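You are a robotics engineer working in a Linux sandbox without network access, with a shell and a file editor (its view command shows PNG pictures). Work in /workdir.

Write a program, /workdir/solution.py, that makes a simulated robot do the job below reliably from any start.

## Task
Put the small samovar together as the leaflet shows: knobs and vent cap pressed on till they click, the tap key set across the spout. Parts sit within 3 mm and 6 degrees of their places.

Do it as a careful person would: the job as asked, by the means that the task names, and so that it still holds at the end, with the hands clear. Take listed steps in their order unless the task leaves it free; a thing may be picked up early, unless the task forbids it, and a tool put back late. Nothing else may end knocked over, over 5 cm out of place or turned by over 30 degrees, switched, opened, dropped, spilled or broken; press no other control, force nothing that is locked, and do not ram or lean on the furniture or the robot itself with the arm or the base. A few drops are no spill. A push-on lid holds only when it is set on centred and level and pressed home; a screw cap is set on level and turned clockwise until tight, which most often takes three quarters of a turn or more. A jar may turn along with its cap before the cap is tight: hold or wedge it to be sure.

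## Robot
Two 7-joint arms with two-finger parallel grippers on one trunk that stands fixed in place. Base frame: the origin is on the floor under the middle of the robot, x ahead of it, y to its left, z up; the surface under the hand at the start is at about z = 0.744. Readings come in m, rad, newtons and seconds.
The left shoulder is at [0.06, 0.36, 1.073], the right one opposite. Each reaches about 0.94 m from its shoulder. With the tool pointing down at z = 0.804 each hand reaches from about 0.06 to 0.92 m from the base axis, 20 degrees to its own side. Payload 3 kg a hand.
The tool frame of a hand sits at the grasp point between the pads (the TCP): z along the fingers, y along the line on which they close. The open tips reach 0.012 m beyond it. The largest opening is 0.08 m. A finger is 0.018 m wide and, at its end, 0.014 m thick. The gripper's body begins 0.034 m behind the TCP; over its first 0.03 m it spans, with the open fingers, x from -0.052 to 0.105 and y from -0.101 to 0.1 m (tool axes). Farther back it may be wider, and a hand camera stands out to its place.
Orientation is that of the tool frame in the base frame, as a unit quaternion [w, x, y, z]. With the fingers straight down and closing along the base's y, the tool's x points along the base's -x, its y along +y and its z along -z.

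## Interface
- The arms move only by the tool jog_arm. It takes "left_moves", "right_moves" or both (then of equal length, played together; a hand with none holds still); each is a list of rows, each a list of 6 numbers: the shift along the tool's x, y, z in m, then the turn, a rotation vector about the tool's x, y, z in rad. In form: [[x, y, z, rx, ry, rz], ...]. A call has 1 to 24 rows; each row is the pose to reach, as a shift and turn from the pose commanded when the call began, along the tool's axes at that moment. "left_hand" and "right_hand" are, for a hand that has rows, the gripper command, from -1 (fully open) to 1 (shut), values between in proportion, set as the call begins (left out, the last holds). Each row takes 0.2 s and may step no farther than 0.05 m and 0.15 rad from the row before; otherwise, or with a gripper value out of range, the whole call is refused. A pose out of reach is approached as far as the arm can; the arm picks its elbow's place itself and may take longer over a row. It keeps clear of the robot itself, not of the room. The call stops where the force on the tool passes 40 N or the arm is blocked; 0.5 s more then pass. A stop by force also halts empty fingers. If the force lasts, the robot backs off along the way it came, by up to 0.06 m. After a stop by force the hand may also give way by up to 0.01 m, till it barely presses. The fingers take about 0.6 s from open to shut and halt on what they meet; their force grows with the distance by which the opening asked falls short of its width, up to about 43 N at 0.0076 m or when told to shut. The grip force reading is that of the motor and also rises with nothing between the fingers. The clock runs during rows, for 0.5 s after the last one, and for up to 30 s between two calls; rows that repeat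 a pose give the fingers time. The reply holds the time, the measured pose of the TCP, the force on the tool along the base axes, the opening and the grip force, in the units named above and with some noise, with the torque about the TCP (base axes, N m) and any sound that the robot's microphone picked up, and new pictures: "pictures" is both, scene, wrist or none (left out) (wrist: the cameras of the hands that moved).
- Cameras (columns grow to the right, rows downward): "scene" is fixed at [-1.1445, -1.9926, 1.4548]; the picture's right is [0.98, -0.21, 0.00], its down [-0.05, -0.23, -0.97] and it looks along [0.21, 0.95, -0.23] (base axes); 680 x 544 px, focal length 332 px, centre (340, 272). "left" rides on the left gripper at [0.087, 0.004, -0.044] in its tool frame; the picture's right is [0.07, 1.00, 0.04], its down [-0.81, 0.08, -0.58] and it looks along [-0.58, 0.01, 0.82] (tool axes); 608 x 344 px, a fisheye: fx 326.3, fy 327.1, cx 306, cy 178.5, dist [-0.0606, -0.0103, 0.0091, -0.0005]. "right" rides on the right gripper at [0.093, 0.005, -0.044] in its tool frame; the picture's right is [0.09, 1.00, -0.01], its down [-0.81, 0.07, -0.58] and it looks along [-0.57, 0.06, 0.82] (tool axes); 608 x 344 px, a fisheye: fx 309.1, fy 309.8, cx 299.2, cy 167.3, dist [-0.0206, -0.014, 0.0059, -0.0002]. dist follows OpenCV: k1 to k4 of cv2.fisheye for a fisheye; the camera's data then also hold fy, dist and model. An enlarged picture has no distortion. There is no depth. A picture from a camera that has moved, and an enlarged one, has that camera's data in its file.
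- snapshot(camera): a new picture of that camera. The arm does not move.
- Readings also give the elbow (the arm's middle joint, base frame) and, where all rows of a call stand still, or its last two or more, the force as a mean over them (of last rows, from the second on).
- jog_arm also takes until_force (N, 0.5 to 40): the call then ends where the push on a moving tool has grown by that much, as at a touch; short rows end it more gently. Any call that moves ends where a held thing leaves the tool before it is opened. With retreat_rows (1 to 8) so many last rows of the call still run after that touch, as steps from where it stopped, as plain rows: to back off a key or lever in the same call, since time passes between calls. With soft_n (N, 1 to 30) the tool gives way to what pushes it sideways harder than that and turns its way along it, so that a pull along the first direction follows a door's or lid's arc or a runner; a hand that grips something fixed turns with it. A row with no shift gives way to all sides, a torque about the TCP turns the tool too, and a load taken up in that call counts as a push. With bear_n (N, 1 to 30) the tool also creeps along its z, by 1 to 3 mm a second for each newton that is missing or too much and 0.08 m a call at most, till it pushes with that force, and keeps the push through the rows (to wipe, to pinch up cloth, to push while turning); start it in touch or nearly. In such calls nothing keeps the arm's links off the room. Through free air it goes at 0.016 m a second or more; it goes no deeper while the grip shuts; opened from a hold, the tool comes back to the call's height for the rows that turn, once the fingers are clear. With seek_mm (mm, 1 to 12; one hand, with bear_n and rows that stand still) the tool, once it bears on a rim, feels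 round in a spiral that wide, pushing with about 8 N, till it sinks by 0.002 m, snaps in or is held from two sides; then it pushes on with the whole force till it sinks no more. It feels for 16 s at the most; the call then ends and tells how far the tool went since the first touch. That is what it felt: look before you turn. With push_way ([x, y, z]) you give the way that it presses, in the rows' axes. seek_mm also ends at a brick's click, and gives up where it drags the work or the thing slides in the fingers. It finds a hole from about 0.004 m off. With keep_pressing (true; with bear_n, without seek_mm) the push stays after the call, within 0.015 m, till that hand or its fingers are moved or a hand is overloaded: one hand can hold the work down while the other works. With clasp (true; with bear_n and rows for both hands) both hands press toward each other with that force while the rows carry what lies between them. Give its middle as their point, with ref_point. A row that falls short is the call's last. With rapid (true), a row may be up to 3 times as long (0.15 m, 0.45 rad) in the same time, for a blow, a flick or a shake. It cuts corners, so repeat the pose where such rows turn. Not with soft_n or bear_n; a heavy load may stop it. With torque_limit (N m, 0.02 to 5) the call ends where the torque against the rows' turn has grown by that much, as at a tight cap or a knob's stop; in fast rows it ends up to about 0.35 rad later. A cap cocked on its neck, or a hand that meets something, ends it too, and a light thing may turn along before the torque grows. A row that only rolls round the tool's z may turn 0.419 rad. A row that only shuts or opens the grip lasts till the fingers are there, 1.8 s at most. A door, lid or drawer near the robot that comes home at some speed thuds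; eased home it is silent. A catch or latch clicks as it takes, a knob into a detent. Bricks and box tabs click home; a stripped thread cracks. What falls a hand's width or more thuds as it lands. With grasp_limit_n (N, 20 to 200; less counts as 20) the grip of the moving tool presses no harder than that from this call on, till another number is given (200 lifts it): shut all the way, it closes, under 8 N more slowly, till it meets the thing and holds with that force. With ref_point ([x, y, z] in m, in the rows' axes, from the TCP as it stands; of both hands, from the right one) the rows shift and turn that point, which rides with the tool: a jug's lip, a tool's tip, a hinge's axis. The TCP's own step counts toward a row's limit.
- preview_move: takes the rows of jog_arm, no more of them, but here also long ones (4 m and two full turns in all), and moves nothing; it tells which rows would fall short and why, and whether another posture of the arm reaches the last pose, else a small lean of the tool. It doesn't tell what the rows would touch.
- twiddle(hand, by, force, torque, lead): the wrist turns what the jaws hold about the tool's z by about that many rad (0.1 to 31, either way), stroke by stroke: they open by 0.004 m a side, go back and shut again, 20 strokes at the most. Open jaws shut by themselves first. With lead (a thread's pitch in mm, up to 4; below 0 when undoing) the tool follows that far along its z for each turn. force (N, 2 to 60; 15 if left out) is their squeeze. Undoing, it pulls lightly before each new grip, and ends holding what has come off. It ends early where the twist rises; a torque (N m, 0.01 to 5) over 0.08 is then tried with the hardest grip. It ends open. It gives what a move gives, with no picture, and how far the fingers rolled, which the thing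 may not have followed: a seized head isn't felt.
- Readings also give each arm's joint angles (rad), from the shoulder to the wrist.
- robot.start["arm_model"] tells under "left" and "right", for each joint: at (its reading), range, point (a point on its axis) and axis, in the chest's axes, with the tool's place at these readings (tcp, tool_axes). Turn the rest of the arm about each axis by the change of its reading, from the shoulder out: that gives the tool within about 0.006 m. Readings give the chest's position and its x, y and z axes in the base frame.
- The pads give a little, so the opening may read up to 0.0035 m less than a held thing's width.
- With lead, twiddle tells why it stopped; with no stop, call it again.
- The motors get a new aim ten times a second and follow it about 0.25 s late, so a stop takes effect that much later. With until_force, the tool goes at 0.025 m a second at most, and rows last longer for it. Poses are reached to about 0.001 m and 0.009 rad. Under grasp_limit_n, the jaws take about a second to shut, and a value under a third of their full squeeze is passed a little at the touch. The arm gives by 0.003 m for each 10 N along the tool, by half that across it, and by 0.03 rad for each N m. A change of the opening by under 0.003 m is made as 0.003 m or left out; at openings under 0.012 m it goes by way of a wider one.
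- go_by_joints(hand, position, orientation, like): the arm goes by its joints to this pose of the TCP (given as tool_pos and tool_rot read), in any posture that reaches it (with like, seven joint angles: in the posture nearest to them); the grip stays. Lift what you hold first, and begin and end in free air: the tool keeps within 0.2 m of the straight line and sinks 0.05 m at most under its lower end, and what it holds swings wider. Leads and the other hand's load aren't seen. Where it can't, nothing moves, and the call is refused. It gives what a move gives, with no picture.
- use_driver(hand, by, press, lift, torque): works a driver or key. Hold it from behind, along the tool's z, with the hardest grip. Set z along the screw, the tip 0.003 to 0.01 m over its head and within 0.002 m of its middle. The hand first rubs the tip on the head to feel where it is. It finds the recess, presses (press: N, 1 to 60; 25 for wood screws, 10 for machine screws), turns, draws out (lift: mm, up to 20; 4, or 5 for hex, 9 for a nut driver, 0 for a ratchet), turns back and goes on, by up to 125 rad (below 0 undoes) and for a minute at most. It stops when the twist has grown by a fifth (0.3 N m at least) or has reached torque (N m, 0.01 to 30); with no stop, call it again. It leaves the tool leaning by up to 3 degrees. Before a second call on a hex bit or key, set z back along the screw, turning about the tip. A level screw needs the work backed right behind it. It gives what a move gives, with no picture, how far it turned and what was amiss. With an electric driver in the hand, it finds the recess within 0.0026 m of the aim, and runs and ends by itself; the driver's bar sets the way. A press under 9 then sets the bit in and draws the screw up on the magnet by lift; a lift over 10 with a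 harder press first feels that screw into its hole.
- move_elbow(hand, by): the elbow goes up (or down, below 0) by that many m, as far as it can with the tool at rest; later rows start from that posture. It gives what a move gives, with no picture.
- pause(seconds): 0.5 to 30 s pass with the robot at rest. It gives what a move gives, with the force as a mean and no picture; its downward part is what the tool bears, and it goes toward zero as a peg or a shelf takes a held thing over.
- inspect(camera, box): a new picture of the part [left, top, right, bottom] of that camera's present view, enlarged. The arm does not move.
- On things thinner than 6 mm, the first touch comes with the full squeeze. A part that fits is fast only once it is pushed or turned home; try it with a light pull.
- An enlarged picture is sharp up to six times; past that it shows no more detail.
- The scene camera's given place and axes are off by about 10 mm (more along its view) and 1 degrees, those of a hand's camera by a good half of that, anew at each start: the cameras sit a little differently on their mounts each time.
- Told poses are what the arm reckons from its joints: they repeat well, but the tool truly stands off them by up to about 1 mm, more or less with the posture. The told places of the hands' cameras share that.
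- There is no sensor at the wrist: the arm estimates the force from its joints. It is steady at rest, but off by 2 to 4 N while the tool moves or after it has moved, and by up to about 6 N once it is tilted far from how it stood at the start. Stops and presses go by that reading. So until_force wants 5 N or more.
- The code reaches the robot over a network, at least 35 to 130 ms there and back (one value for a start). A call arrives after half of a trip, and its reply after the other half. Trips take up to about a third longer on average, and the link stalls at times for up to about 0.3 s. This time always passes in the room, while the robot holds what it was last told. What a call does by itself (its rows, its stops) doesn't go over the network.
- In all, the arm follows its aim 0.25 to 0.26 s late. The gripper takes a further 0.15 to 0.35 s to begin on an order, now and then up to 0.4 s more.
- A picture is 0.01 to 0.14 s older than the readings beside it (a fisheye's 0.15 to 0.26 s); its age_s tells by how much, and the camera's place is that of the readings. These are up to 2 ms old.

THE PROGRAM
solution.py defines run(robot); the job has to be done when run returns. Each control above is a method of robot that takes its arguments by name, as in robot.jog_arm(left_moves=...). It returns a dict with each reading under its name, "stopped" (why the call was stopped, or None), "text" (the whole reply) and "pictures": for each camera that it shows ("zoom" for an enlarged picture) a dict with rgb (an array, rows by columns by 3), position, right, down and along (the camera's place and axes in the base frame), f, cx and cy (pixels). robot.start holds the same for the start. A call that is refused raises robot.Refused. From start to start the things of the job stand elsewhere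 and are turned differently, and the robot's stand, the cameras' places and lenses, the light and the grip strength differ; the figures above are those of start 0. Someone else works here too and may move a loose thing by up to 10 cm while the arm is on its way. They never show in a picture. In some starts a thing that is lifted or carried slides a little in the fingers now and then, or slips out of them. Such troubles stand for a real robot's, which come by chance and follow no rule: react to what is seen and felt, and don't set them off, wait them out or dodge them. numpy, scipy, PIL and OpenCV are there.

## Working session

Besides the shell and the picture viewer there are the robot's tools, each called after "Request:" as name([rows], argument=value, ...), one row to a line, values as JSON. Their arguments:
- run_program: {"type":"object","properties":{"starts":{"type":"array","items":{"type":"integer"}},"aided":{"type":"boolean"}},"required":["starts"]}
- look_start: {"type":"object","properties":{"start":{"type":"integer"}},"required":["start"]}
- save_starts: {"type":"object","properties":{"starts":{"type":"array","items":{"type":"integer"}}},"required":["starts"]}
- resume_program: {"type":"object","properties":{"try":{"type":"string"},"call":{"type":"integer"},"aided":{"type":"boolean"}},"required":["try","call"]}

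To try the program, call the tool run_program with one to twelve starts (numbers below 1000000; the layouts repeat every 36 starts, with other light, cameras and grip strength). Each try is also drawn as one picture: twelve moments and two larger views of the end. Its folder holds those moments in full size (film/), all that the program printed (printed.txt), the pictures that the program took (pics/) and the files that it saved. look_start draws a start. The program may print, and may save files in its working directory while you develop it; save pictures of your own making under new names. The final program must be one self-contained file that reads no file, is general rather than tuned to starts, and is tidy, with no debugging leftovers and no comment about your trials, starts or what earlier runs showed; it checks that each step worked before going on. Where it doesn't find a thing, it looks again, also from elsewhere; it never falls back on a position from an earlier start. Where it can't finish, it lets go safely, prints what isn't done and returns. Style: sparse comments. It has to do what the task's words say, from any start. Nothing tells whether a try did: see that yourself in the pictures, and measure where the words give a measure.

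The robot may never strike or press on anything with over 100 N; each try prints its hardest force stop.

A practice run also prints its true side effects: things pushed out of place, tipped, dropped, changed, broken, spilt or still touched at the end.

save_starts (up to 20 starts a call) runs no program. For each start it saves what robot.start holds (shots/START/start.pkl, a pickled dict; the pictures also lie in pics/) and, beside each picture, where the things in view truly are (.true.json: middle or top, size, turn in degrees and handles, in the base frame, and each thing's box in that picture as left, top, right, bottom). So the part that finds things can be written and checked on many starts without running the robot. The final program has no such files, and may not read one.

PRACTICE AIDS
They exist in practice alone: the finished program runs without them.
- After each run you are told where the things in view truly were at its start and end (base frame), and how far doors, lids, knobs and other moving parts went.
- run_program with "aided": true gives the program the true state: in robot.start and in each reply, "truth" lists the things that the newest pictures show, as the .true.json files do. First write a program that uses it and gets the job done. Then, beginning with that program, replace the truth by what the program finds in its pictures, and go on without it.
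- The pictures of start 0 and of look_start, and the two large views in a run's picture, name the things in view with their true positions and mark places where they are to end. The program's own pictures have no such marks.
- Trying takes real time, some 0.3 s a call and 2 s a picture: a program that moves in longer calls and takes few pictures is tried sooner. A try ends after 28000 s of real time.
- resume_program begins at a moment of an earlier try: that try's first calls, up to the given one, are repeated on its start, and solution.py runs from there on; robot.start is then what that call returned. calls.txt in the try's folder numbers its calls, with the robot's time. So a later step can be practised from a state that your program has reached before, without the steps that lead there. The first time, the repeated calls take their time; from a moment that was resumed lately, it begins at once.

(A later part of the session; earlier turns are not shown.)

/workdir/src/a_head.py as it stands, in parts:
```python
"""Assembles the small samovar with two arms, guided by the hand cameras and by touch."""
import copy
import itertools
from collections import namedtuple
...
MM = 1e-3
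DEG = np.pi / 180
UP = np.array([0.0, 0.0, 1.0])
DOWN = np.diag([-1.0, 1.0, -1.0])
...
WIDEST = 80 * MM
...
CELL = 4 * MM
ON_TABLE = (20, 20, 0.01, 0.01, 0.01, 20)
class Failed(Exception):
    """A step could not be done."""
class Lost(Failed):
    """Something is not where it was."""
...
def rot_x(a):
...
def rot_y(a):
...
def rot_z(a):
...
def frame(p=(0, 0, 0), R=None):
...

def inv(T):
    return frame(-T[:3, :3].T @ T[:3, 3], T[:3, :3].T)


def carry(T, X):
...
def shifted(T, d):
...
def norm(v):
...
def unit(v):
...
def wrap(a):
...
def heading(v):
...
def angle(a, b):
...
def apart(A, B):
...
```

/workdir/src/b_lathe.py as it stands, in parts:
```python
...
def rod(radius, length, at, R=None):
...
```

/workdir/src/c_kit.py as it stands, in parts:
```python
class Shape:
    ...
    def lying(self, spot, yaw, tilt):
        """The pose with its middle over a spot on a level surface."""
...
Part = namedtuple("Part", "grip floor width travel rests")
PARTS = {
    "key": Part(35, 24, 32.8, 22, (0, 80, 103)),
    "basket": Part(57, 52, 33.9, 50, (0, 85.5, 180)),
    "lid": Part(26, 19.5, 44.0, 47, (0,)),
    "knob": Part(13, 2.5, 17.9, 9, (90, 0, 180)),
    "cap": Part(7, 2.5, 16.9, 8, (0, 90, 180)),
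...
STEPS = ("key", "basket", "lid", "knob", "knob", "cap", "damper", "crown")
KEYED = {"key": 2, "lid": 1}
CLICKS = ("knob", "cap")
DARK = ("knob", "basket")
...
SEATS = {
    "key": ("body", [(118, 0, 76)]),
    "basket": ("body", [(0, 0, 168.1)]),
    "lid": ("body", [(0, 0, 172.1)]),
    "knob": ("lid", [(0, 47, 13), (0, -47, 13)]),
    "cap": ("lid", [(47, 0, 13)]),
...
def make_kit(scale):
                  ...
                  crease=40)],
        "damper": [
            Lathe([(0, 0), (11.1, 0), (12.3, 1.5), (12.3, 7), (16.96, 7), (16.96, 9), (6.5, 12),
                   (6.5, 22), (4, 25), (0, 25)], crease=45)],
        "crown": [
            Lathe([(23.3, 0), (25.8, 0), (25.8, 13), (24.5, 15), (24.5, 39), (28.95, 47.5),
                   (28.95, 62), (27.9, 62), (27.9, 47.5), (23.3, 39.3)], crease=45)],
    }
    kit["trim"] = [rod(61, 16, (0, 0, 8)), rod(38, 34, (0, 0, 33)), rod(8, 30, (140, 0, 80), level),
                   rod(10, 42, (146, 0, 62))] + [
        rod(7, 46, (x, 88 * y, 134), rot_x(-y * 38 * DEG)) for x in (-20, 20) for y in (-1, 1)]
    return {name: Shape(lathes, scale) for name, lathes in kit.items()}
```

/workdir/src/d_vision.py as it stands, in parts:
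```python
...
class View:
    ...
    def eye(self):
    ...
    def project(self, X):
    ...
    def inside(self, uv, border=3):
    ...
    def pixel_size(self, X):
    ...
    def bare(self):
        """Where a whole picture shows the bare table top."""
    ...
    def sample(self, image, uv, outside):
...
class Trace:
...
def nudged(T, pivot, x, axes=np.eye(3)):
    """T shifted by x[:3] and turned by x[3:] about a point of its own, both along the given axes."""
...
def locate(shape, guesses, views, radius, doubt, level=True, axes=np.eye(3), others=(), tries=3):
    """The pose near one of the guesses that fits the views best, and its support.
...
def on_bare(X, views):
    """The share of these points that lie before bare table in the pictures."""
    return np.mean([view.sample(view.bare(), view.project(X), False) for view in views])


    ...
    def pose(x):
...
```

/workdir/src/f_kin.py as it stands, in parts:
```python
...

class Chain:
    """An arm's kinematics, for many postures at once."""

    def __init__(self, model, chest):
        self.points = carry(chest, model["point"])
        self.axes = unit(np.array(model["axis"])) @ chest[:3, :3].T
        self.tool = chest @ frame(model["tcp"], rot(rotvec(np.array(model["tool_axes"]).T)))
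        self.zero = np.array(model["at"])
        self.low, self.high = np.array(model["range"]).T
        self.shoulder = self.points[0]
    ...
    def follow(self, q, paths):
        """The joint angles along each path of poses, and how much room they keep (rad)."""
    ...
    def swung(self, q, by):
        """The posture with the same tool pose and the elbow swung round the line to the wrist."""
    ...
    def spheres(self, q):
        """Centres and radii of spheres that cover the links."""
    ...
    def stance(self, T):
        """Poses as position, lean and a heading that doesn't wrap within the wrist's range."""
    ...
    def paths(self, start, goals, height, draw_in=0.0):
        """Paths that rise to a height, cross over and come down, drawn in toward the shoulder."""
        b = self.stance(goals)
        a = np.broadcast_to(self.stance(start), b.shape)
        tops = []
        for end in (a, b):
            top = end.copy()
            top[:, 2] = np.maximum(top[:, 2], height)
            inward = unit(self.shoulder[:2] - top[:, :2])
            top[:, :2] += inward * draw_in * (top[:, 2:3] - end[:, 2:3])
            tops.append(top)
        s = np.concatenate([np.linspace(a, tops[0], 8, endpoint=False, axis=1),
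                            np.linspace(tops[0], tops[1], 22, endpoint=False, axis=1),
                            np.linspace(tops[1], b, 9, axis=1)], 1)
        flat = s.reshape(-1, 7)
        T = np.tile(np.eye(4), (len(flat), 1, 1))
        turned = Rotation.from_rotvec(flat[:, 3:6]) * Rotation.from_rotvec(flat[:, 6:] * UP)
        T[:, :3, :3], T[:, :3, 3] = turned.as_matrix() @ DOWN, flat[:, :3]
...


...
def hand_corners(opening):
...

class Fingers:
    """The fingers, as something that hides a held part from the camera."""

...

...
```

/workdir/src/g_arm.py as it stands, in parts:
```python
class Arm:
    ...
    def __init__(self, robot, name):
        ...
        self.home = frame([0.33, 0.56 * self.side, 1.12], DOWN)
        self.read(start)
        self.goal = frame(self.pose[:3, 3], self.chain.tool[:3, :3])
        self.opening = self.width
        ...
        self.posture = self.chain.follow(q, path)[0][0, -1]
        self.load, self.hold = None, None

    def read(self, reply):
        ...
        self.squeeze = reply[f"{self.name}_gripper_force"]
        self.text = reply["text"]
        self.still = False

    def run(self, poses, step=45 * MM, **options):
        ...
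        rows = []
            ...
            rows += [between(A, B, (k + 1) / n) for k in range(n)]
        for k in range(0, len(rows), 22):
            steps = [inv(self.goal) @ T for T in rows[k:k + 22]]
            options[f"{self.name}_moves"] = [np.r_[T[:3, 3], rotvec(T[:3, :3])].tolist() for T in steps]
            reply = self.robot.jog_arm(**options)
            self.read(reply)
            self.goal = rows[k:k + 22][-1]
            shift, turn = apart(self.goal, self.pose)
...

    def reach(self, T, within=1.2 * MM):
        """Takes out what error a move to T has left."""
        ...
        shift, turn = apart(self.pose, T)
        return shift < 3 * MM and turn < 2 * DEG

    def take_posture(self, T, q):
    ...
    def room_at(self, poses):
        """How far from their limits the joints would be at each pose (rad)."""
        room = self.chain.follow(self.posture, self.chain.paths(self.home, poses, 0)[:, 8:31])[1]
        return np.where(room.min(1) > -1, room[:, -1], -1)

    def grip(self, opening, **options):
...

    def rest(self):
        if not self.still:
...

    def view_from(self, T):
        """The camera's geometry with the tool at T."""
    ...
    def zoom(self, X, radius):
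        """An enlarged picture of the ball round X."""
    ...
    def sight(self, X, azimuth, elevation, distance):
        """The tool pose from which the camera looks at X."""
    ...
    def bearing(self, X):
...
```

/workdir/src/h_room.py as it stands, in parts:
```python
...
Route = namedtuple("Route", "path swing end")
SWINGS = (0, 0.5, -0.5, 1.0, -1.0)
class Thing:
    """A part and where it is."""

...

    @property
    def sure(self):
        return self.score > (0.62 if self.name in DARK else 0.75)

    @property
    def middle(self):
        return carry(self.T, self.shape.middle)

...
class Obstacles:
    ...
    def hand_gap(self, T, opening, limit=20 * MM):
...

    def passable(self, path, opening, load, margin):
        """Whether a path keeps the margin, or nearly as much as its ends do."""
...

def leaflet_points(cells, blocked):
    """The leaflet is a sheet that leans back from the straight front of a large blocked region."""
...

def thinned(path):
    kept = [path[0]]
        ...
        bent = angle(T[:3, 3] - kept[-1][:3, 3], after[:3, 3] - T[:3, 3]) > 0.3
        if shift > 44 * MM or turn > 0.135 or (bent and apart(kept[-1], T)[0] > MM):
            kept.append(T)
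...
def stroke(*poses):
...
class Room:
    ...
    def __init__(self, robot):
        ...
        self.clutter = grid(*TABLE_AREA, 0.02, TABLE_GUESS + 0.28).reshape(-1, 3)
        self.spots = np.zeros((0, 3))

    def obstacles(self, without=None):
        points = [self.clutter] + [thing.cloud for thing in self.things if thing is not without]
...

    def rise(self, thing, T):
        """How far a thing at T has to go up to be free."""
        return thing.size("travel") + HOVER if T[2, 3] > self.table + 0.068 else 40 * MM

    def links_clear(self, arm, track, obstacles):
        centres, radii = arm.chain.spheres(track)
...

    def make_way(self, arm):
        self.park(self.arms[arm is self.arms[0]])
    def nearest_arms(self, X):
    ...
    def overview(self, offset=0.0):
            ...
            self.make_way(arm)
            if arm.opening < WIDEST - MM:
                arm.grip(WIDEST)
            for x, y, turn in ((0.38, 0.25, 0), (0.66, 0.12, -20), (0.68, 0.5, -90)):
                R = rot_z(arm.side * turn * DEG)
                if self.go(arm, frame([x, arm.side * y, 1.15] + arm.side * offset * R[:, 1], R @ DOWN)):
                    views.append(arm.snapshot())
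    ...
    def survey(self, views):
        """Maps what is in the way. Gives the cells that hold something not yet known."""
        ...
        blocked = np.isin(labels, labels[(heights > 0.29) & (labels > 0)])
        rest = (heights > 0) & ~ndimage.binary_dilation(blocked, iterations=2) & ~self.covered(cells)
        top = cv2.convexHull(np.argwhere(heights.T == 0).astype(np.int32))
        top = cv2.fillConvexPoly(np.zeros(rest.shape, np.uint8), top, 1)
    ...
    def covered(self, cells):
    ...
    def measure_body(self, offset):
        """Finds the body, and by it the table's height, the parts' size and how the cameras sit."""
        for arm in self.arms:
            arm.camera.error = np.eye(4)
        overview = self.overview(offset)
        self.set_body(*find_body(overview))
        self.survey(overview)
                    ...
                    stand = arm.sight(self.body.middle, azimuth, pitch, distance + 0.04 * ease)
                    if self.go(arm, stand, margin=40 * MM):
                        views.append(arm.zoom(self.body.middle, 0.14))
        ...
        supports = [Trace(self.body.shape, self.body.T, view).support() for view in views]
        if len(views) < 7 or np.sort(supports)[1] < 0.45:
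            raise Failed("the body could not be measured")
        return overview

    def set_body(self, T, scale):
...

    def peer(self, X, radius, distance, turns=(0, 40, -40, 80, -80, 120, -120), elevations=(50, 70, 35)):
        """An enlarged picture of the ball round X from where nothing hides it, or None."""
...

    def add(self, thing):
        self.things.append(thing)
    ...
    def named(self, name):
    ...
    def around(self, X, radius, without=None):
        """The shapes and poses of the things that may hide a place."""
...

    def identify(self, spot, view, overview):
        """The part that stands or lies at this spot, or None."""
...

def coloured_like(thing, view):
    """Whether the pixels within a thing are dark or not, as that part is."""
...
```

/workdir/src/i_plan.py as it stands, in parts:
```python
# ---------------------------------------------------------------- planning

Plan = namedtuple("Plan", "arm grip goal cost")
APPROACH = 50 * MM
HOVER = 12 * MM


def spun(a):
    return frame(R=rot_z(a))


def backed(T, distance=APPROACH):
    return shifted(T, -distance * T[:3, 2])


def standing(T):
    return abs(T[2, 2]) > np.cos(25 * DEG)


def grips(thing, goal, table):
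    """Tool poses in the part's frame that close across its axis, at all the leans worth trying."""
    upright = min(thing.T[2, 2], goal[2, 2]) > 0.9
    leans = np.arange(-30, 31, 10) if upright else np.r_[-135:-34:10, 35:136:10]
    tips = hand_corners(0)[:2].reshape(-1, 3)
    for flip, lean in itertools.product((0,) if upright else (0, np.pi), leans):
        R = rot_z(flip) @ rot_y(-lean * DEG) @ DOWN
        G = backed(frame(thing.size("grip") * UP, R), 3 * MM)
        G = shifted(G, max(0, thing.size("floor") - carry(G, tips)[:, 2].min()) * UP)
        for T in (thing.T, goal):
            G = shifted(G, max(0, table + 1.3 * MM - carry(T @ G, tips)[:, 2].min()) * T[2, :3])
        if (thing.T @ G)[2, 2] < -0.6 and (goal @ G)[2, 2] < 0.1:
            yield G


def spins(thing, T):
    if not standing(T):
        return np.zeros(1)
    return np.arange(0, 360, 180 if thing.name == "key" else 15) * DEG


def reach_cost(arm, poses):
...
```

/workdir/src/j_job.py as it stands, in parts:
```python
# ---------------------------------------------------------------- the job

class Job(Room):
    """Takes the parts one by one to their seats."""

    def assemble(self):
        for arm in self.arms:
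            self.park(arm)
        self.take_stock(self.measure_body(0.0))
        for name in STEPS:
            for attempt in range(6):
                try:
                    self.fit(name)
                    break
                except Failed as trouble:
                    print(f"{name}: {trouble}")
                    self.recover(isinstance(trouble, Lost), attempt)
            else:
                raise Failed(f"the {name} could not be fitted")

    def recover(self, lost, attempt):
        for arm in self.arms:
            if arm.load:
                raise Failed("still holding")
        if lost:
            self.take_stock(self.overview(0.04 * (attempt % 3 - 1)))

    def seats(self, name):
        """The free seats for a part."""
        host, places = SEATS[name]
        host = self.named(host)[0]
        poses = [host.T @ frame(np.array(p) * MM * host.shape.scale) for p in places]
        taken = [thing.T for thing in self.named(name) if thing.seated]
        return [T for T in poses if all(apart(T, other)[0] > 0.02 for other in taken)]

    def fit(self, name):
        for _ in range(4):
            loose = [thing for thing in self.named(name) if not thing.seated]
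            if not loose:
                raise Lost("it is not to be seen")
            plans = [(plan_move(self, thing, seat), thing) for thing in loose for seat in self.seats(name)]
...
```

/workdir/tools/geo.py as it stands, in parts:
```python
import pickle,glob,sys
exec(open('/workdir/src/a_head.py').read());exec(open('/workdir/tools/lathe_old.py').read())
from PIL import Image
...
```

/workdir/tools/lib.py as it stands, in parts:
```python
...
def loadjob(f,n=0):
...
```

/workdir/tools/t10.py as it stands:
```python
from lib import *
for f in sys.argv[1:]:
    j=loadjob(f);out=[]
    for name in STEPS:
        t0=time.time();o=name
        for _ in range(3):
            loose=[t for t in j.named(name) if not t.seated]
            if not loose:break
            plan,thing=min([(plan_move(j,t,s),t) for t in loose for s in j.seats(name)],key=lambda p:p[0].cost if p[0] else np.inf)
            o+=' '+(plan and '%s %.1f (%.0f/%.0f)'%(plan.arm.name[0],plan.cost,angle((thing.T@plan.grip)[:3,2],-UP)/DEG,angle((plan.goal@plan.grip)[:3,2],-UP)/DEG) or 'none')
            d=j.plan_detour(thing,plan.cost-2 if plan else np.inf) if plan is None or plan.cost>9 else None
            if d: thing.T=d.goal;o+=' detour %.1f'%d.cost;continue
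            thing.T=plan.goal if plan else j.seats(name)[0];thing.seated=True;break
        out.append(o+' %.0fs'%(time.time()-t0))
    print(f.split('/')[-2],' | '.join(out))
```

View /workdir/view/a.png

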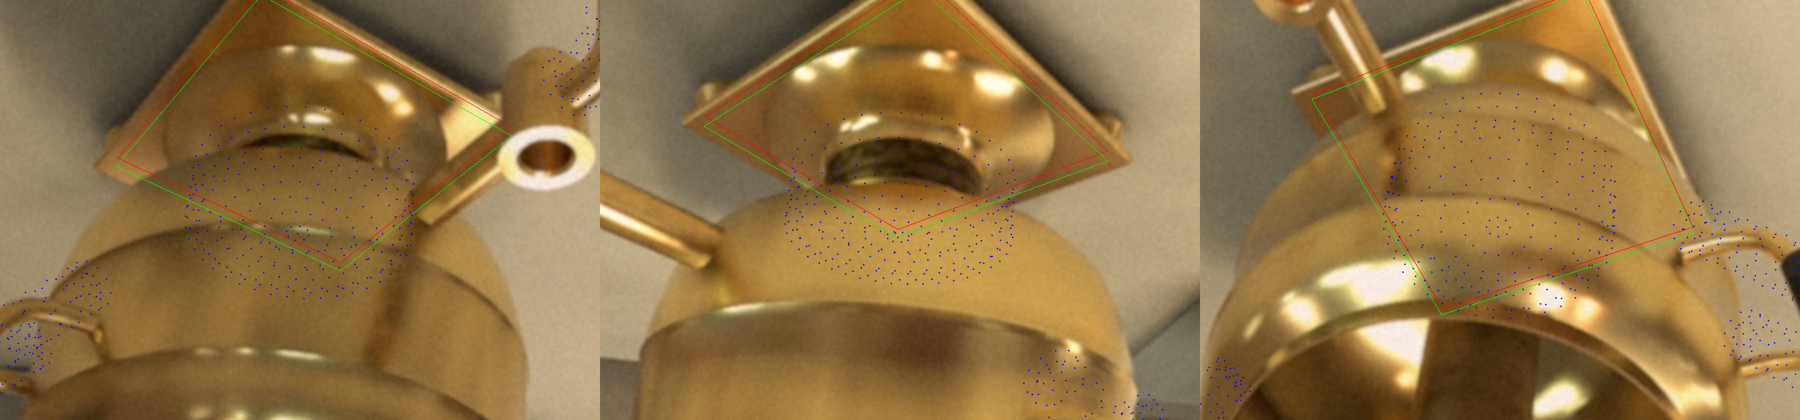

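```bash
cd /workdir && cp -r src /tmp/src_v1 && cat > tools/ed.py <<'E'
def sub(p,*pairs):
    p='/workdir/'+p;s=open(p).read()
    for a,b in zip(pairs[::2],pairs[1::2]):
        assert s.count(a)==1,(p,s.count(a),a)
        s=s.replace(a,b)
    open(p,'w').write(s)
def span(p,a,b,new):
    p='/workdir/'+p;s=open(p).read();i=s.index(a);j=s.index(b,i) if b else len(s)
    open(p,'w').write(s[:i]+new+s[j:])
E
cd tools && python - <<'E'
from ed import *
sub('src/c_kit.py',
'"key": Part(35, 24,','"key": Part(33, 22,',
'"basket": Part(57, 52,','"basket": Part(57, 51.7,',
'"lid": Part(26, 19.5,','"lid": Part(22, 15.5,',
'"knob": Part(13, 2.5,','"knob": Part(11, 2.5,',
'''    kit["trim"] = [rod(61, 16, (0, 0, 8)), rod(38, 34, (0, 0, 33)), rod(8, 30, (140, 0, 80), level),
                   rod(10, 42, (146, 0, 62))] + [
        rod(7, 46, (x, 88 * y, 134), rot_x(-y * 38 * DEG)) for x in (-20, 20) for y in (-1, 1)]
''','''    kit["trim"] = ([rod(38, 34, (0, 0, 33)), rod(8, 30, (140, 0, 80), level), rod(10, 42, (146, 0, 62))]
                   + [rod(7, 110, (0, y, 7), level) for y in range(-48, 49, 16)]
                   + [rod(7, 46, (x, 88 * y, 134), rot_x(-y * 38 * DEG)) for x in (-20, 20) for y in (-1, 1)])
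''')
sub('src/d_vision.py',
'''    """The share of these points that lie before bare table in the pictures."""
    return np.mean([view.sample(view.bare(), view.project(X), False) for view in views])
''','''    """The share of these points that lie before bare table in the pictures, leaving out the worst."""
    shares = sorted(view.sample(view.bare(), view.project(X), False).mean() for view in views)
    return sum(shares[:-1]) / max(len(shares) - 1, 1)


def specks(X, views):
    """Which of these points lie in a small island of the bare table in two pictures or more."""
    count = 0
    for view in views:
        labels, _ = ndimage.label(~view.bare())
        areas = np.bincount(labels.ravel())
        count += view.sample(((areas > 40) & (areas < 600))[labels], view.project(X), False)
    return count > 1
''')
sub('src/f_kin.py',
'''        """Paths that rise to a height, cross over and come down, drawn in toward the shoulder."""
''','''        """Paths that rise, cross over at a height (or one for each step) and come down."""
''',
'''        for end in (a, b):
            top = end.copy()
            top[:, 2] = np.maximum(top[:, 2], height)
''','''        for end, z in zip((a, b), np.atleast_1d(height)[[0, -1]]):
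            top = end.copy()
            top[:, 2] = np.maximum(top[:, 2], z)
''',
'''        flat = s.reshape(-1, 7)
''','''        if np.ndim(height):
            s[:, CROSSING, 2] = height
        flat = s.reshape(-1, 7)
''',
'''class Chain:
''','''CROSSING = slice(8, 31)


class Chain:
''',
'''class Fingers:
''','''FINGERTIPS = hand_corners(0)[:2].reshape(-1, 3)


class Fingers:
''')
sub('src/g_arm.py',
'''        self.read(start)
''','''        self.clicked = False
        self.read(start)
''',
'''        self.load, self.hold = None, None
''','''        self.load, self.hold, self.origin, self.held_width = None, None, None, 0
''',
'''        self.text = reply["text"]
''','''        self.clicked |= any(line.startswith("heard") and ("snap" in line or "click" in line)
                            for line in reply["text"].splitlines())
''',
'poses, 0)[:, 8:31])','poses, 0)[:, CROSSING])',
'''        for k in range(0, len(rows), 22):
            steps = [inv(self.goal) @ T for T in rows[k:k + 22]]
''','''        for batch in (rows[k:k + 24] for k in range(0, len(rows), 24)):
            steps = [inv(self.goal) @ T for T in batch]
''','rows[k:k + 22][-1]','batch[-1]')

span('src/h_room.py','    def passable(','def leaflet_points','''    def loaded_gap(self, T, opening, load, limit):
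        gap = self.hand_gap(T, opening, limit)
        return gap if load is None else min(gap, self.gap(carry(T, load), limit).min())

    def passable(self, path, opening, load, margin):
        """Whether a path keeps the margin, or nearly as much as its ends do."""
        ends = [(T, self.loaded_gap(T, opening, load, margin)) for T in (path[0], path[-1])]
        for T in path[1:-1]:
            needed = min(gap + 0.1 * apart(T, end)[0] for end, gap in ends)
            if self.loaded_gap(T, opening, load, margin) < 0.7 * min(needed, margin) - MM:
                return False
        return True

    def skim(self, path, opening, load, margin):
        """The heights that carry a load along a path just clear of what is under it."""
        outline = np.r_[load, hand_corners(opening).reshape(-1, 3)]
        heights = []
        for T in path:
            floor = self.table + margin - (outline @ T[2, :3]).min()
            z = floor + 0.26
            while z > floor:
                spare = self.loaded_gap(shifted(T, (z - T[2, 3]) * UP), opening, load, 0.08) - margin
                if spare < 3 * MM:
                    break
                z = max(floor, z - spare - 4 * MM)
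            heights.append(z)
        heights[0], heights[-1] = path[0, 2, 3], path[-1, 2, 3]
        k = np.arange(len(path))
        return (heights - 50 * MM * np.maximum(np.abs(k[:, None] - k) - 0.7, 0)).max(1)


''')
sub('src/h_room.py',
'def thinned(path):','def thinned(path, step):',
'if shift > 44 * MM or','if shift > step - MM or',
'''self.score > (0.62 if self.name in DARK else 0.75)''','''self.score > (0.64 if self.name in DARK else 0.7)''',
'''        self.spots = np.zeros((0, 3))
''','''        self.spots = np.zeros((0, 3))
        self.spurned = []
''')
span('src/h_room.py','    def links_clear(','    def make_way','''    def links_clear(self, arm, track, obstacles, slack):
        centres, radii = arm.chain.spheres(track)
        other = self.arms[arm is self.arms[0]]
        theirs, sizes = other.chain.spheres(other.posture[None])
        return ((obstacles.gap(centres, 0.12) > radii + 8 * MM * slack).all()
                and (norm(centres[:, :, None] - theirs[0]) > radii[:, None] + sizes + 0.03 * slack).all()
                and centres[:, :9, 0].min() > 0.14 + 0.02 * slack and centres[..., 0].max() < 0.99 - 0.02 * slack)

    def route(self, arm, start, q, poses, opening, obstacles, load=None, margin=20 * MM, low=False, slack=1):
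        """A free way to the first of the poses, from which the arm can go straight on through the others."""
        top = max(start[2, 3], poses[0][2, 3])
        high = max(top + 0.02, self.table + 0.3)
        ways = [(0, 0), (top, 0), (top + 0.05, 0), (top, 0.6), (high, 0), (high, 0.6), (high + 0.07, 0),
                (high + 0.07, 0.5), (high + 0.07, -0.5), (high + 0.07, 1.2)]
        if low:
            heights = obstacles.skim(arm.chain.paths(start, poses[0][None], 0)[0, CROSSING], opening, load, margin)
            ways[:0] = [(np.maximum(heights, self.table + z), 0) for z in (0, 0.08, 0.13)]
        paths = np.concatenate([arm.chain.paths(start, poses[0][None], *way) for way in ways])
        onward = np.tile(stroke(*poses), (len(ways), 1, 1, 1))
        out, back = paths[:, :-8], np.concatenate([paths[:, -9:], onward], 1)
        tracks, room = arm.chain.follow(q, out)
        good = room.min(1) > np.clip(room[:, 0] - 0.01, -0.3, 0.05 * slack)
        for swing in SWINGS if len(poses) > 1 else (0,):
            if not good.any():
                break
            chosen = np.flatnonzero(good)
            turned = np.array([arm.chain.swung(q, swing) if swing else q for q in tracks[chosen, -1]])
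            for k, like, track, room in zip(chosen, turned, *arm.chain.follow(turned, back[chosen])):
                if room.min() > 0.05 * slack and self.links_clear(arm, track, obstacles, slack):
                    good[k] = (self.links_clear(arm, tracks[k], obstacles, slack)
                               and obstacles.passable(paths[k], opening, load, margin))
                    if good[k]:
                        return Route(paths[k], like if swing else None, track[-1])
        return None

    def go(self, arm, *poses, margin=20 * MM, slacks=(1, 0), within=2.5 * MM):
        """Takes the hand to the first of the poses. False if there is no way."""
        shift, turn = apart(arm.goal, poses[0])
        if shift < 5 * MM and turn < DEG and len(poses) == 1:
            return True
        load = arm.load and carry(arm.hold, arm.load.shape.cloud)
        obstacles = self.obstacles(arm.load)
        for slack in slacks:
            route = self.route(arm, arm.goal, arm.q, poses, arm.width, obstacles, load, margin, bool(arm.load), slack)
            if route:
                break
        else:
            return False

        def travel(path, step=(32 if arm.load else 45) * MM):
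            return arm.run(thinned(path, step), step)

        if route.swing is None:
            stop = travel(route.path)
        else:
            stop = travel(route.path[:-8]) or arm.take_posture(arm.goal, route.swing) or travel(route.path[-9:])
        if stop or not arm.reach(poses[0], within):
            raise Lost(f"the {arm.name} arm was stopped on its way" if stop else f"the {arm.name} arm fell short")
        return True

    def visit(self, arm, T, margin=20 * MM):
        """Takes an empty hand to a viewpoint. False if it doesn't get there."""
        try:
            return self.go(arm, T, margin=margin, slacks=(1,), within=20 * MM)
        except Lost:
            return False

    def park(self, arm, leeway=0.4):
        for back in (0, 0, 0.06):
            try:
                if self.go(arm, arm.home, slacks=(1, 0, -2), within=20 * MM):
                    break
            except Lost:
                pass
            rise = max(0, self.table + 0.36 - arm.goal[2, 3])
            arm.run([shifted(arm.goal, np.array([-back, 0, rise]))], until_force=15)
        if np.abs(arm.q - arm.posture).max() > leeway or apart(arm.pose, arm.home)[0] > 0.02:
            arm.take_posture(arm.home, arm.posture)

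''')
sub('src/h_room.py',
'if self.go(arm, frame([x, arm.side','if self.visit(arm, frame([x, arm.side',
'if self.go(arm, stand, margin=40 * MM):','if self.visit(arm, stand, 40 * MM):',
'''        rest = (heights > 0) & ~ndimage.binary_dilation(blocked, iterations=2) & ~self.covered(cells)
''','''        rest = (heights > 0) | specks(cells + 8 * MM * UP, views)
        rest &= ~ndimage.binary_dilation(blocked, iterations=2) & ~self.covered(cells)
''')
span('src/h_room.py','    def peer(','    def add(','''    def move_body(self, T):
        change = T @ inv(self.body.T)
        for thing in self.things:
            if thing.seated:
                thing.T = change @ thing.T

    def follow_body(self, overview=()):
        """Measures anew where the body stands."""
        body = self.body
        if on_bare(body.cloud, overview) > 0.02:
            guesses = [body.T @ spun(a * DEG) for a in range(0, 360, 6)]
            self.move_body(locate(body.shape, guesses, overview, 0.14, (200, 200) + ON_TABLE[2:])[0])
            self.survey(overview)
        view = self.peer(body.middle, 0.14, 0.36, body)
        if view:
            guesses = [body.T @ spun(a * DEG) for a in range(-12, 13, 4)]
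            T, support = locate(body.shape, guesses, [view], 25 * MM, ON_TABLE, others=self.around(body.middle, 0.1, body))
            if support > 0.5:
                self.move_body(T)

    def peer(self, X, radius, distance, thing=None, turns=(0, 40, -40, 80, -80, 120, -120)):
        """An enlarged picture of the ball round X from where nothing else hides it, or None."""
        obstacles = self.obstacles()
        others = [other.cloud for other in self.things if not (thing and other.seated)]
        blinds = cKDTree(np.concatenate(others + [self.clutter[norm(self.clutter - X) > radius], [X - UP]]))

        def in_sight(eye):
            return blinds.query(np.linspace(X + 25 * MM * unit(eye - X), eye, 80))[0].min() > 12 * MM

        for arm in self.arms:
            view = arm.view_from(arm.pose)
            ray = X - view.eye
            if (0 in turns and view.inside(view.project(X), 0.8 * radius / view.pixel_size(X))
                    and angle(ray, view.T[:3, 2]) < 20 * DEG and angle(ray, -UP) < 55 * DEG
                    and norm(ray) < 1.4 * distance and in_sight(view.eye)):
                return arm.zoom(X, radius)
        for elevation, arm, turn in itertools.product((50, 35, 70), self.nearest_arms(X), turns):
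            T = arm.sight(X, arm.bearing(X) - arm.side * turn * DEG, elevation * DEG, distance)
            if (in_sight(arm.view_from(T).eye) and obstacles.hand_gap(T, WIDEST) >= 20 * MM
                    and arm.room_at(T[None])[0] > 0.15):
                self.make_way(arm)
                if self.visit(arm, T):
                    arm.open()
                    return arm.zoom(X, radius)
        return None

    def wanted(self):
        """The parts that aren't surely found."""
        return [name for name in PARTS if sum(thing.sure for thing in self.named(name)) < STEPS.count(name)]

    def take_stock(self, overview):
        """Looks closely at whatever the whole pictures show on the table."""
        self.things = [thing for thing in self.things
                       if thing.seated or (thing.sure and on_bare(thing.cloud, overview) < 0.04)]
        cells, unknown = self.survey(overview)
        closeups = []
        while unknown.any() and self.wanted():
            depth = ndimage.gaussian_filter(ndimage.distance_transform_edt(unknown), 1) * unknown
            spot, size = cells.reshape(-1, 3)[depth.argmax()], depth.max() * CELL
            if size < 1.5 * MM:
                break
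            view = next((view for X, view in closeups if norm(X - spot) < 32 * MM), None)
            if view is None:
                view = self.peer(spot + 20 * MM * UP, 55 * MM + size / 2, 0.3)
                closeups += [(spot, view)] if view else []
            thing = view and self.identify(self.wanted(), spot, view, overview)
            if thing:
                self.add(thing)
                unknown &= ~self.covered(cells)
            unknown &= norm(cells - spot) > max(size, 10 * MM) + CELL
        self.survey(overview)

''')
span('src/h_room.py','    def identify(','def coloured_like','''    def identify(self, names, spot, view, overview=(), radius=18 * MM, without=None):
        """The part that stands or lies near this spot of a level surface, or None."""
        found = []
        for name in names:
            shape = self.kit[name]
            for tilt in PARTS[name].rests:
                count = 1 if tilt % 180 == 0 and name not in KEYED else 24
                guesses = [shape.lying(spot, 2 * np.pi * k / count, tilt * DEG) for k in range(count)]
                if min(on_bare(carry(T, shape.cloud[::9]), overview) for T in guesses) > 0.5:
                    continue
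                T, support = locate(shape, guesses, [view], radius, ON_TABLE, others=self.around(spot, 0.05, without))
                thing = Thing(name, shape, T, support - 2 * on_bare(carry(T, shape.cloud), overview))
                taken = any(norm(other.middle - thing.middle) < 15 * MM for other in self.things if other is not without)
                if thing.score > 0.58 and not taken and coloured_like(thing, view):
                    found.append(thing)
        return max(found, key=lambda thing: thing.score, default=None)


''')
sub('src/h_room.py','''            if arm.opening < WIDEST - MM:
                arm.grip(WIDEST)
''','''            self.park(arm)
            arm.open()
''')
sub('src/g_arm.py','''    def rest(self):''','''    def open(self):
        if self.opening < WIDEST:
            self.grip(WIDEST)

    def rest(self):''',
'''        return shift < 3 * MM and turn < 2 * DEG''','''        return shift < max(within, 3 * MM) and turn < 2 * DEG''')
sub('src/a_head.py','''def inv(T):''','''def spun(a):
    return frame(R=rot_z(a))


def inv(T):''')

open('/workdir/src/i_plan.py','w').write('''# ---------------------------------------------------------------- planning

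Plan = namedtuple("Plan", "arm grip goal opening rough cost")
APPROACH = 50 * MM
HOVER = 12 * MM


def backed(T, distance=APPROACH):
    return shifted(T, -distance * T[:3, 2])


def standing(T):
    return abs(T[2, 2]) > np.cos(25 * DEG)


def grips(room, thing, goal, rough):
    """Tool poses in the part's frame that close across its axis, as deep as they can, at several leans."""
    upright = min(thing.T[2, 2], goal[2, 2]) > 0.9
    if upright:
        leans = np.arange(-60, 61, 10) if rough else np.arange(-30, 31, 10)
    else:
        leans = np.r_[-150:-29:15, 30:151:15] if rough else np.r_[-135:-34:10, 35:136:10]
    for flip, lean in itertools.product((0,) if upright or rough else (0, np.pi), leans):
        R = rot_z(flip) @ rot_y(-lean * DEG) @ DOWN
        G = backed(frame(thing.size("grip") * UP, R), 3 * MM)
        G = shifted(G, max(0, thing.size("floor") - carry(G, FINGERTIPS)[:, 2].min()) * UP)
        for T in (thing.T, goal):
            ground = carry(T, thing.shape.corners)[:, 2].min()
            G = shifted(G, max(0, ground + 1.3 * MM - carry(T @ G, FINGERTIPS)[:, 2].min()) * T[2, :3])
        if thing.name == "lid":
            basket = room.kit["basket"].corners - 4 * MM * UP
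            G = shifted(G, max(0, -30 * MM - carry(inv(G), basket)[:, 2].min()) / -R[2, 2] * UP)
        if (thing.T @ G)[2, 2] < (-0.45 if rough else -0.6) and (goal @ G)[2, 2] < 0.1:
            yield G


def spins(thing, T, rough=False):
    """Turns in a thing's own frame that make no difference to the grip, or that a rough grip may ignore."""
    angles = np.arange(0, 360, 15) * DEG
    if standing(T):
        return np.array([spun(a) for a in angles[::12 if thing.name == "key" and not rough else 1]])
    if not rough:
        return np.eye(4)[None]
    angles = angles if thing.shape.radius < 16 * MM else angles[::12]
    return np.array([inv(T) @ nudged(T, thing.size("grip") * UP, np.r_[0, 0, 0, 0, 0, a]) for a in angles])


def reach_cost(arm, poses):
    room = arm.room_at(poses)
    twist = arm.chain.stance(poses)[:, 6] - heading((poses[:, :3, 3] - arm.chain.shoulder).T)
    return np.where(room > 0.07, (np.maximum(0.4 - room, 0) / 0.2) ** 2 + 0.2 * twist ** 2, np.inf)


def pose_costs(room, poses, opening, obstacles, rise):
    """What each arm makes of each tool pose."""
    flat = poses.reshape(-1, 4, 4)
    costs = np.array([np.maximum(reach_cost(arm, flat), reach_cost(arm, frame(rise * UP) @ flat))
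                      for arm in room.arms])
    costs += (np.arccos(np.clip(-flat[:, 2, 2], -1, 1)) / (45 * DEG)) ** 2
    wrists = flat[:, None, :3, 3] - np.array([0.135, 0.19, 0.245])[:, None] * flat[:, None, :3, 2]
    costs[:, obstacles.gap(wrists, 0.06).min(1) < 0.055] = np.inf
    for k in np.flatnonzero(np.isfinite(costs).any(0)):
        gap = min(obstacles.hand_gap(backed(flat[k], d), opening) for d in (0, APPROACH / 2))
        if gap < 1.5 * MM:
            costs[:, k] = np.inf
        else:
            sideways = obstacles.hand_gap(shifted(flat[k], 6 * MM * UP), opening)
            costs[:, k] += max(0, 4 - gap / MM) ** 2 / 4 + max(0, 14 - sideways / MM) ** 2 / 30
            costs[:, k] += 5 * sum(np.less(apart(flat[k], T), (20 * MM, 25 * DEG)).all() for T in room.spurned)
    return costs.reshape(2, *poses.shape[:2])


def plan_move(room, thing, goal, limit=np.inf, rough=False):
    """The best way to take a thing to a goal pose in one go, or None."""
    holds = np.array(list(grips(room, thing, goal, rough)))
    if not len(holds):
        return None
    obstacles = room.obstacles(thing)
    opening = thing.opening + 7 * MM * (rough and not standing(thing.T))
    first, last = spins(thing, thing.T, rough), spins(thing, goal)
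    picks, places = thing.T @ first @ holds[:, None], goal @ last @ holds[:, None]
    blind = (places @ room.arms[0].mount)[..., 2, 3] < goal[2, 3] + 25 * MM
    cost = (pose_costs(room, picks, opening, obstacles, 0.03)[..., None]
            + (pose_costs(room, places, opening, obstacles, thing.size("travel")) + 2 * blind)[:, :, None])
    if thing.name == "lid":
        between_pins = np.abs(first[:, 0, 0] * first[:, 0, 1]) > 0.4
        cost[:, :, ~np.diag(between_pins)] = np.inf
    best = None
    for _ in range(30 if rough else 14):
        a, h, i, j = np.unravel_index(cost.argmin(), cost.shape)
        if not cost[a, h, i, j] < (best.cost if best else limit):
            break
        plan = Plan(room.arms[a], first[i] @ holds[h], goal @ last[j] @ inv(first[i]), opening, rough, cost[a, h, i, j])
        picking, placing = rehearse(room, thing, plan, obstacles)
        if plan.cost + picking + placing < (best.cost if best else limit):
            best = plan._replace(cost=plan.cost + picking + placing)
        cost[a, h, i, j] = np.inf
        cost[a, h, i] += picking
        cost[a, :, i] += 0.3 * bool(picking)
        cost[a, :, :, j] += 0.6 * bool(placing)
    return best


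def pick_poses(room, thing, plan):
    pick = thing.T @ plan.grip
    return backed(pick), pick, shifted(pick, room.rise(thing, thing.T) * UP)


def place_poses(room, thing, goal, grip):
    place = goal @ grip
    return shifted(place, room.rise(thing, goal) * UP), place, backed(place)


def rehearse(room, thing, plan, obstacles):
    """The added costs of getting to the thing and of carrying it on."""
    arm = plan.arm
    picking, placing = pick_poses(room, thing, plan), place_poses(room, thing, plan.goal, plan.grip)

    def roomy(poses):
        return all(obstacles.hand_gap(T, plan.opening) > 1.4 * MM for T in stroke(*poses))

    there = roomy(picking) and room.route(arm, arm.home, arm.posture, picking, plan.opening, obstacles)
    if not there:
        return np.inf, 0
    load = carry(inv(plan.grip), thing.shape.cloud)
    on = roomy(placing) and room.route(arm, picking[-1], there.end, placing, thing.size("width"), obstacles, load)
    return 1.5 * (there.swing is not None), 1.5 * (on.swing is not None) if on else np.inf


def plan_detour(room, thing, seats, limit, rough):
    """A move to a free spot from which the thing is easier to fit, or None."""
    if not plan_move(room, thing, thing.T, rough=rough):
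        return None
    clear = cKDTree(room.obstacles(thing).points[:, :2]).query(room.spots[:, :2])[0] - thing.shape.radius
    merit = 3 * np.minimum(clear, 0.09) - norm((room.spots[:, :2] - (0.52, 0)) * (1, 0.4))
    merit[clear < 0.015] = -np.inf
    merit -= 0.15 * norm(room.spots - thing.middle)
    tilt = angle(thing.T[:3, 2], UP)
    if tilt > 160 * DEG and not rough:
        tilt = sorted(PARTS[thing.name].rests)[1] * DEG
    for _ in range(6):
        if not np.isfinite(merit.max(initial=-np.inf)):
            break
        spot = room.spots[merit.argmax()]
        merit[norm(room.spots - spot) < 0.1] = -np.inf
        if tilt < 25 * DEG:
            yaws = (0, 90, 45, -45) if thing.name in KEYED else (0,)
            goals = [frame(spot, seats[0][:3, :3]) @ spun(yaw * DEG) for yaw in yaws]
        else:
            goals = [thing.shape.lying(spot, yaw * DEG, tilt) for yaw in (180, 135, 225, 90, 270)]
        for goal in goals:
            now, thing.T = thing.T, goal
            onward = rough or any(plan_move(room, thing, seat, limit) for seat in seats)
            thing.T = now
            plan = onward and plan_move(room, thing, goal, rough=rough)
            if plan:
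                return plan
    return None


def plan_step(room, loose, seats):
    """The thing to take next and the plan for it, which is None if there is no way."""
    plans = [(plan_move(room, thing, seat), thing) for thing in loose for seat in seats]
    plan, thing = min(plans, key=lambda p: p[0].cost if p[0] else np.inf)
    if plan:
        return thing, plan.cost > 10 and plan_detour(room, thing, seats, plan.cost - 3, False) or plan
    for rough, thing in itertools.product((False, True), loose):
        plan = plan_detour(room, thing, seats, np.inf, rough)
        if plan:
            break
    return thing, plan


''')

open('/workdir/src/j_job.py','w').write('''# ---------------------------------------------------------------- the job

class Job(Room):
    """Takes the parts one by one to their seats."""

    def assemble(self):
        self.look_round()
        for name in STEPS:
            self.persist(name)
        key = self.named("key")[0]
        self.things.remove(key)
        if not self.search_seats("key"):
            self.add(key)
        elif self.undone():
            self.persist("key")

    def undone(self):
        return [name for k, name in enumerate(STEPS)
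                if sum(thing.seated for thing in self.named(name)) < STEPS[:k + 1].count(name)]

    def look_round(self):
        for offset in (0, 0.04, -0.04):
            overview = self.measure_body(offset)
            if overview:
                return self.take_stock(overview)
        raise Failed("the body was not found")

    def persist(self, name):
        for attempt in range(10):
            try:
                return self.fit(name)
            except Failed as trouble:
                print(f"{name}: {trouble}")
                self.put_back()
                if isinstance(trouble, Lost):
                    self.search(name, 0.04 * ((attempt + 1) % 3 - 1))
        raise Failed(f"the {name} could not be fitted")

    def put_back(self):
        """Sets down whatever a hand still holds, if possible where it came from."""
        for arm in self.arms:
            for _ in range(2):
                with contextlib.suppress(Failed):
                    if arm.load:
                        self.set_down(arm, arm.origin)
            if arm.load:
                arm.run([shifted(arm.goal, (self.table - arm.goal[2, 3]) * UP)], until_force=8)
                self.things.remove(self.release(arm))

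    def stand_back(self):
        self.put_back()
        for arm in self.arms:
            self.park(arm)

    def search(self, name, offset):
        """Looks everything over after something has moved or fallen."""
        if name in self.wanted() and self.search_seats(name):
            return
        overview = self.overview(offset)
        self.follow_body(overview)
        self.take_stock(overview)
        for lid in self.named("lid"):
            for turns in ((20, -20), (80, 60, 100), (-80, -60, -100)):
                if lid.seated and name in self.wanted():
                    top = carry(lid.T, 13 * MM * lid.shape.scale * UP)
                    view = self.peer(top, 0.09, 0.3, lid, turns)
                    thing = view and self.identify([name], top, view, radius=0.06)
                    if thing and thing.sure:
                        self.add(thing)

    def search_seats(self, name):
        """Whether a part that isn't known to be anywhere is on a seat of its own."""
        shape = self.kit[name]
        for seat in self.seats(name):
            thing = Thing(name, shape, seat)
            view = self.peer(carry(seat, 2 * shape.middle), shape.radius + 35 * MM, 0.25, name == "lid" and thing)
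            if view is None:
                continue
            guesses = [shifted(seat @ spun(a * DEG), z * UP) for z in np.arange(0, thing.size("travel"), 3 * MM)
                       for a in range(0, 360 // KEYED.get(name, 360), 15)]
            others = self.around(thing.middle, 0.05)
            thing.T, thing.score = locate(shape, guesses, [view], 3 * MM, (1, 1, 3, 2, 2, 10), others=others)
            if thing.sure:
                self.add(thing)
                return True
        return False

    def seats(self, name):
        """The free seats for a part."""
        host, places = SEATS[name]
        host = self.named(host)[0]
        poses = [host.T @ frame(np.array(p) * MM * host.shape.scale) for p in places]
        taken = [thing.T for thing in self.named(name) if thing.seated]
        return [T for T in poses if all(apart(T, other)[0] > 0.02 for other in taken)]

    def in_place(self, thing):
        """Whether a part sits as it should, or only needs pressing."""
        for seat in self.seats(thing.name):
            T = inv(seat) @ thing.T
            if thing.name in CLICKS:
                settled = T[2, 3] < thing.size("travel") + MM and angle(T[:3, 2], UP) < 12 * DEG
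            else:
                settled = abs(T[2, 3]) < 2 * MM and angle(T[:3, 2], UP) < 3 * DEG
            folds = KEYED.get(thing.name, 0)
            if settled and norm(T[:2, 3]) < 2.5 * MM and abs(wrap(folds * heading(T[:, 0]))) <= folds * 3.5 * DEG:
                return True
        return False

    def fit(self, name):
        for _ in range(5):
            loose = [thing for thing in self.named(name) if not thing.seated]
            if not loose:
                raise Lost("it is not to be seen")
            thing = next(filter(self.in_place, loose), None)
            if thing:
                thing.seated = name not in CLICKS or self.push_home(thing)
            else:
                thing, plan = plan_step(self, loose, self.seats(name))
                if plan is None:
                    raise Lost("no way was found to bring it to its seat")
                self.pick(thing, plan)
                if self.on_table(plan.goal):
                    self.set_down(plan.arm, plan.goal, plan.rough)
                else:
                    self.insert(plan.arm, plan.goal)
            if thing.seated:
                thing.score = 1.0
                return
        raise Failed("it does not sit right")

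    def picture_of(self, arm, thing, focus, span):
        """A new picture, and what may hide the thing in it."""
        view = arm.zoom(focus, span)
        return view, self.around(focus, 0.05, thing) + [(Fingers(arm.width), view.told @ inv(arm.mount))]

    def approach(self, arm, opening, *poses):
        self.make_way(arm)
        arm.grip(opening)
        self.spurned.append(poses[1])
        if not self.go(arm, *poses):
            self.park(arm, 0.05)
            if not self.go(arm, *poses):
                raise Failed("the arm found no way to it")
        self.spurned.pop()

    def pick(self, thing, plan):
        arm = plan.arm
        self.approach(arm, plan.opening, *pick_poses(self, thing, plan))
        view, others = self.picture_of(arm, thing, thing.middle, thing.shape.radius + 12 * MM)
        T, support = locate(thing.shape, [thing.T], [view], 12 * MM, ON_TABLE, others=others)
        other = support < 0.8 and self.identify([thing.name], thing.spot, view, without=thing)
        if other and other.score > support + 0.06:
            T, support = other.T, other.score
        if support < 0.5:
            self.things.remove(thing)
            raise Lost("it is no longer where it was")
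        (shift, turn), thing.T = apart(thing.T, T), T
        if shift > 4 * MM or turn > 8 * DEG:
            raise Failed("it has shifted")
        target = T @ plan.grip
        stop = arm.run([backed(target, 0.8 * APPROACH)]) or arm.run([target], 10 * MM, until_force=12)
        if stop or not arm.reach(target, 0.8 * MM):
            self.spurned.append(target)
            arm.run([backed(target)])
            raise Lost("the fingers met something on the way down")
        arm.grip(0, grasp_limit_n=45)
        arm.load, arm.hold, arm.origin = thing, inv(arm.pose) @ T, T
        arm.held_width = arm.width if plan.rough else thing.size("width")
        self.check_load(arm)
        arm.run([shifted(arm.goal, self.rise(thing, T) * UP)], 15 * MM)
        self.check_load(arm)

    def check_load(self, arm):
        empty = arm.squeeze < 10 or arm.width < 1.5 * MM
        if empty or not -4 * MM < arm.width - arm.held_width < 2 * MM:
            self.things.remove(arm.load if empty else self.release(arm))
            arm.load = None
            raise Lost("it is not in the fingers")

    def release(self, arm):
        thing, arm.load = arm.load, None
        thing.T = arm.pose @ arm.hold
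        arm.grip(arm.width + 10 * MM)
        arm.run([backed(arm.goal)], 15 * MM)
        return thing

    def look_at_load(self, arm):
        """Measures how the part sits in the fingers."""
        thing = arm.load
        thing.T = arm.pose @ arm.hold
        view, others = self.picture_of(arm, thing, thing.middle, thing.shape.radius + 10 * MM)
        tool = others[-1][1]
        guesses = [tool @ frame(d * MM * UP, rot_y(a * DEG)) @ arm.hold
                   for a in (0, -5, 5, -11, 11, -18, 18) for d in (0, 4)]
        T, support = locate(thing.shape, guesses, [view], 6 * MM, (2, 1, 2, 3, 5, 2), False, tool[:3, :3], others)
        if support > 0.45:
            arm.hold = inv(tool) @ T
        thing.T = tool @ arm.hold

    def look_at_seat(self, arm, goal):
        """The goal pose anew, where a picture shows well what the part goes on."""
        thing = arm.load
        thing.T = arm.pose @ arm.hold
        host = self.named(SEATS[thing.name][0])[0]
        mouth = goal[:3, 3] + 0.5 * thing.size("travel") * UP
        if angle(arm.view_from(arm.pose).eye - mouth, UP) > 84 * DEG:
            return goal
        view, others = self.picture_of(arm, host, mouth, 0.05)
        T, support = locate(host.shape, [host.T], [view], 4 * MM, (2, 2, 0.2, 0.01, 0.01, 1), others=others)
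        if support > 0.55:
            goal, host.T = T @ inv(host.T) @ goal, T
        return goal

    def carry_over(self, arm, goal):
        poses = place_poses(self, arm.load, goal, inv(arm.hold))
        there = False
        try:
            there = self.go(arm, *poses)
        finally:
            arm.rest()
            self.check_load(arm)
            self.spurned += [] if there else [poses[1]]
        if not there:
            raise Failed("the arm found no way to carry it")

    def set_down(self, arm, goal, rough=True):
        self.carry_over(arm, goal)
        if not rough:
            self.look_at_load(arm)
        target = goal @ inv(arm.hold)
        arm.run([shifted(target, self.rise(arm.load, goal) * UP)])
        arm.run([shifted(target, -MM * UP)], 3 * MM, until_force=7)
        self.check_load(arm)
        thing = self.release(arm)
        self.things.remove(thing)
        thing.T = goal
        found = self.identify([thing.name], thing.spot, arm.zoom(thing.middle, thing.shape.radius + 20 * MM))
        if found is None:
            raise Lost("it did not stay where it was set down")
        self.add(found)

    def insert(self, arm, goal):
        thing = arm.load
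        travel = thing.size("travel")
        self.carry_over(arm, goal)
        arm.clicked = False
        for aside in [np.zeros(3)] * 2 + [rot_z(a * DEG)[0] * 2 * MM for a in (0, 180, 60, 240, 120, 300)]:
            goal = self.look_at_seat(arm, goal)
            target = self.line_up(arm, shifted(goal, aside), travel)
            depths = np.r_[2:9:2, 12:travel / MM:5, travel / MM + np.r_[2:11:2]] * MM
            arm.run([shifted(arm.goal, -d * UP) for d in depths], until_force=7)
            short = arm.pose[2, 3] - target[2, 3]
            if arm.clicked or (thing.name in CLICKS and -3 * MM < short < travel - MM):
                thing.seated = self.press(arm, target)
                break
            self.check_load(arm)
            if -3 * MM < short < 2 * MM:
                break
            arm.run([shifted(arm.goal, (travel + 30 * MM - short) * UP)], 10 * MM)
            if short < 0:
                raise Lost("its seat is not where it was")
        else:
            self.spurned.append(target)
            raise Lost("it would not go in")
        self.release(arm)
        thing.T = goal
        if not thing.seated:
            self.look_at_result(arm, thing)

    def line_up(self, arm, goal, travel):
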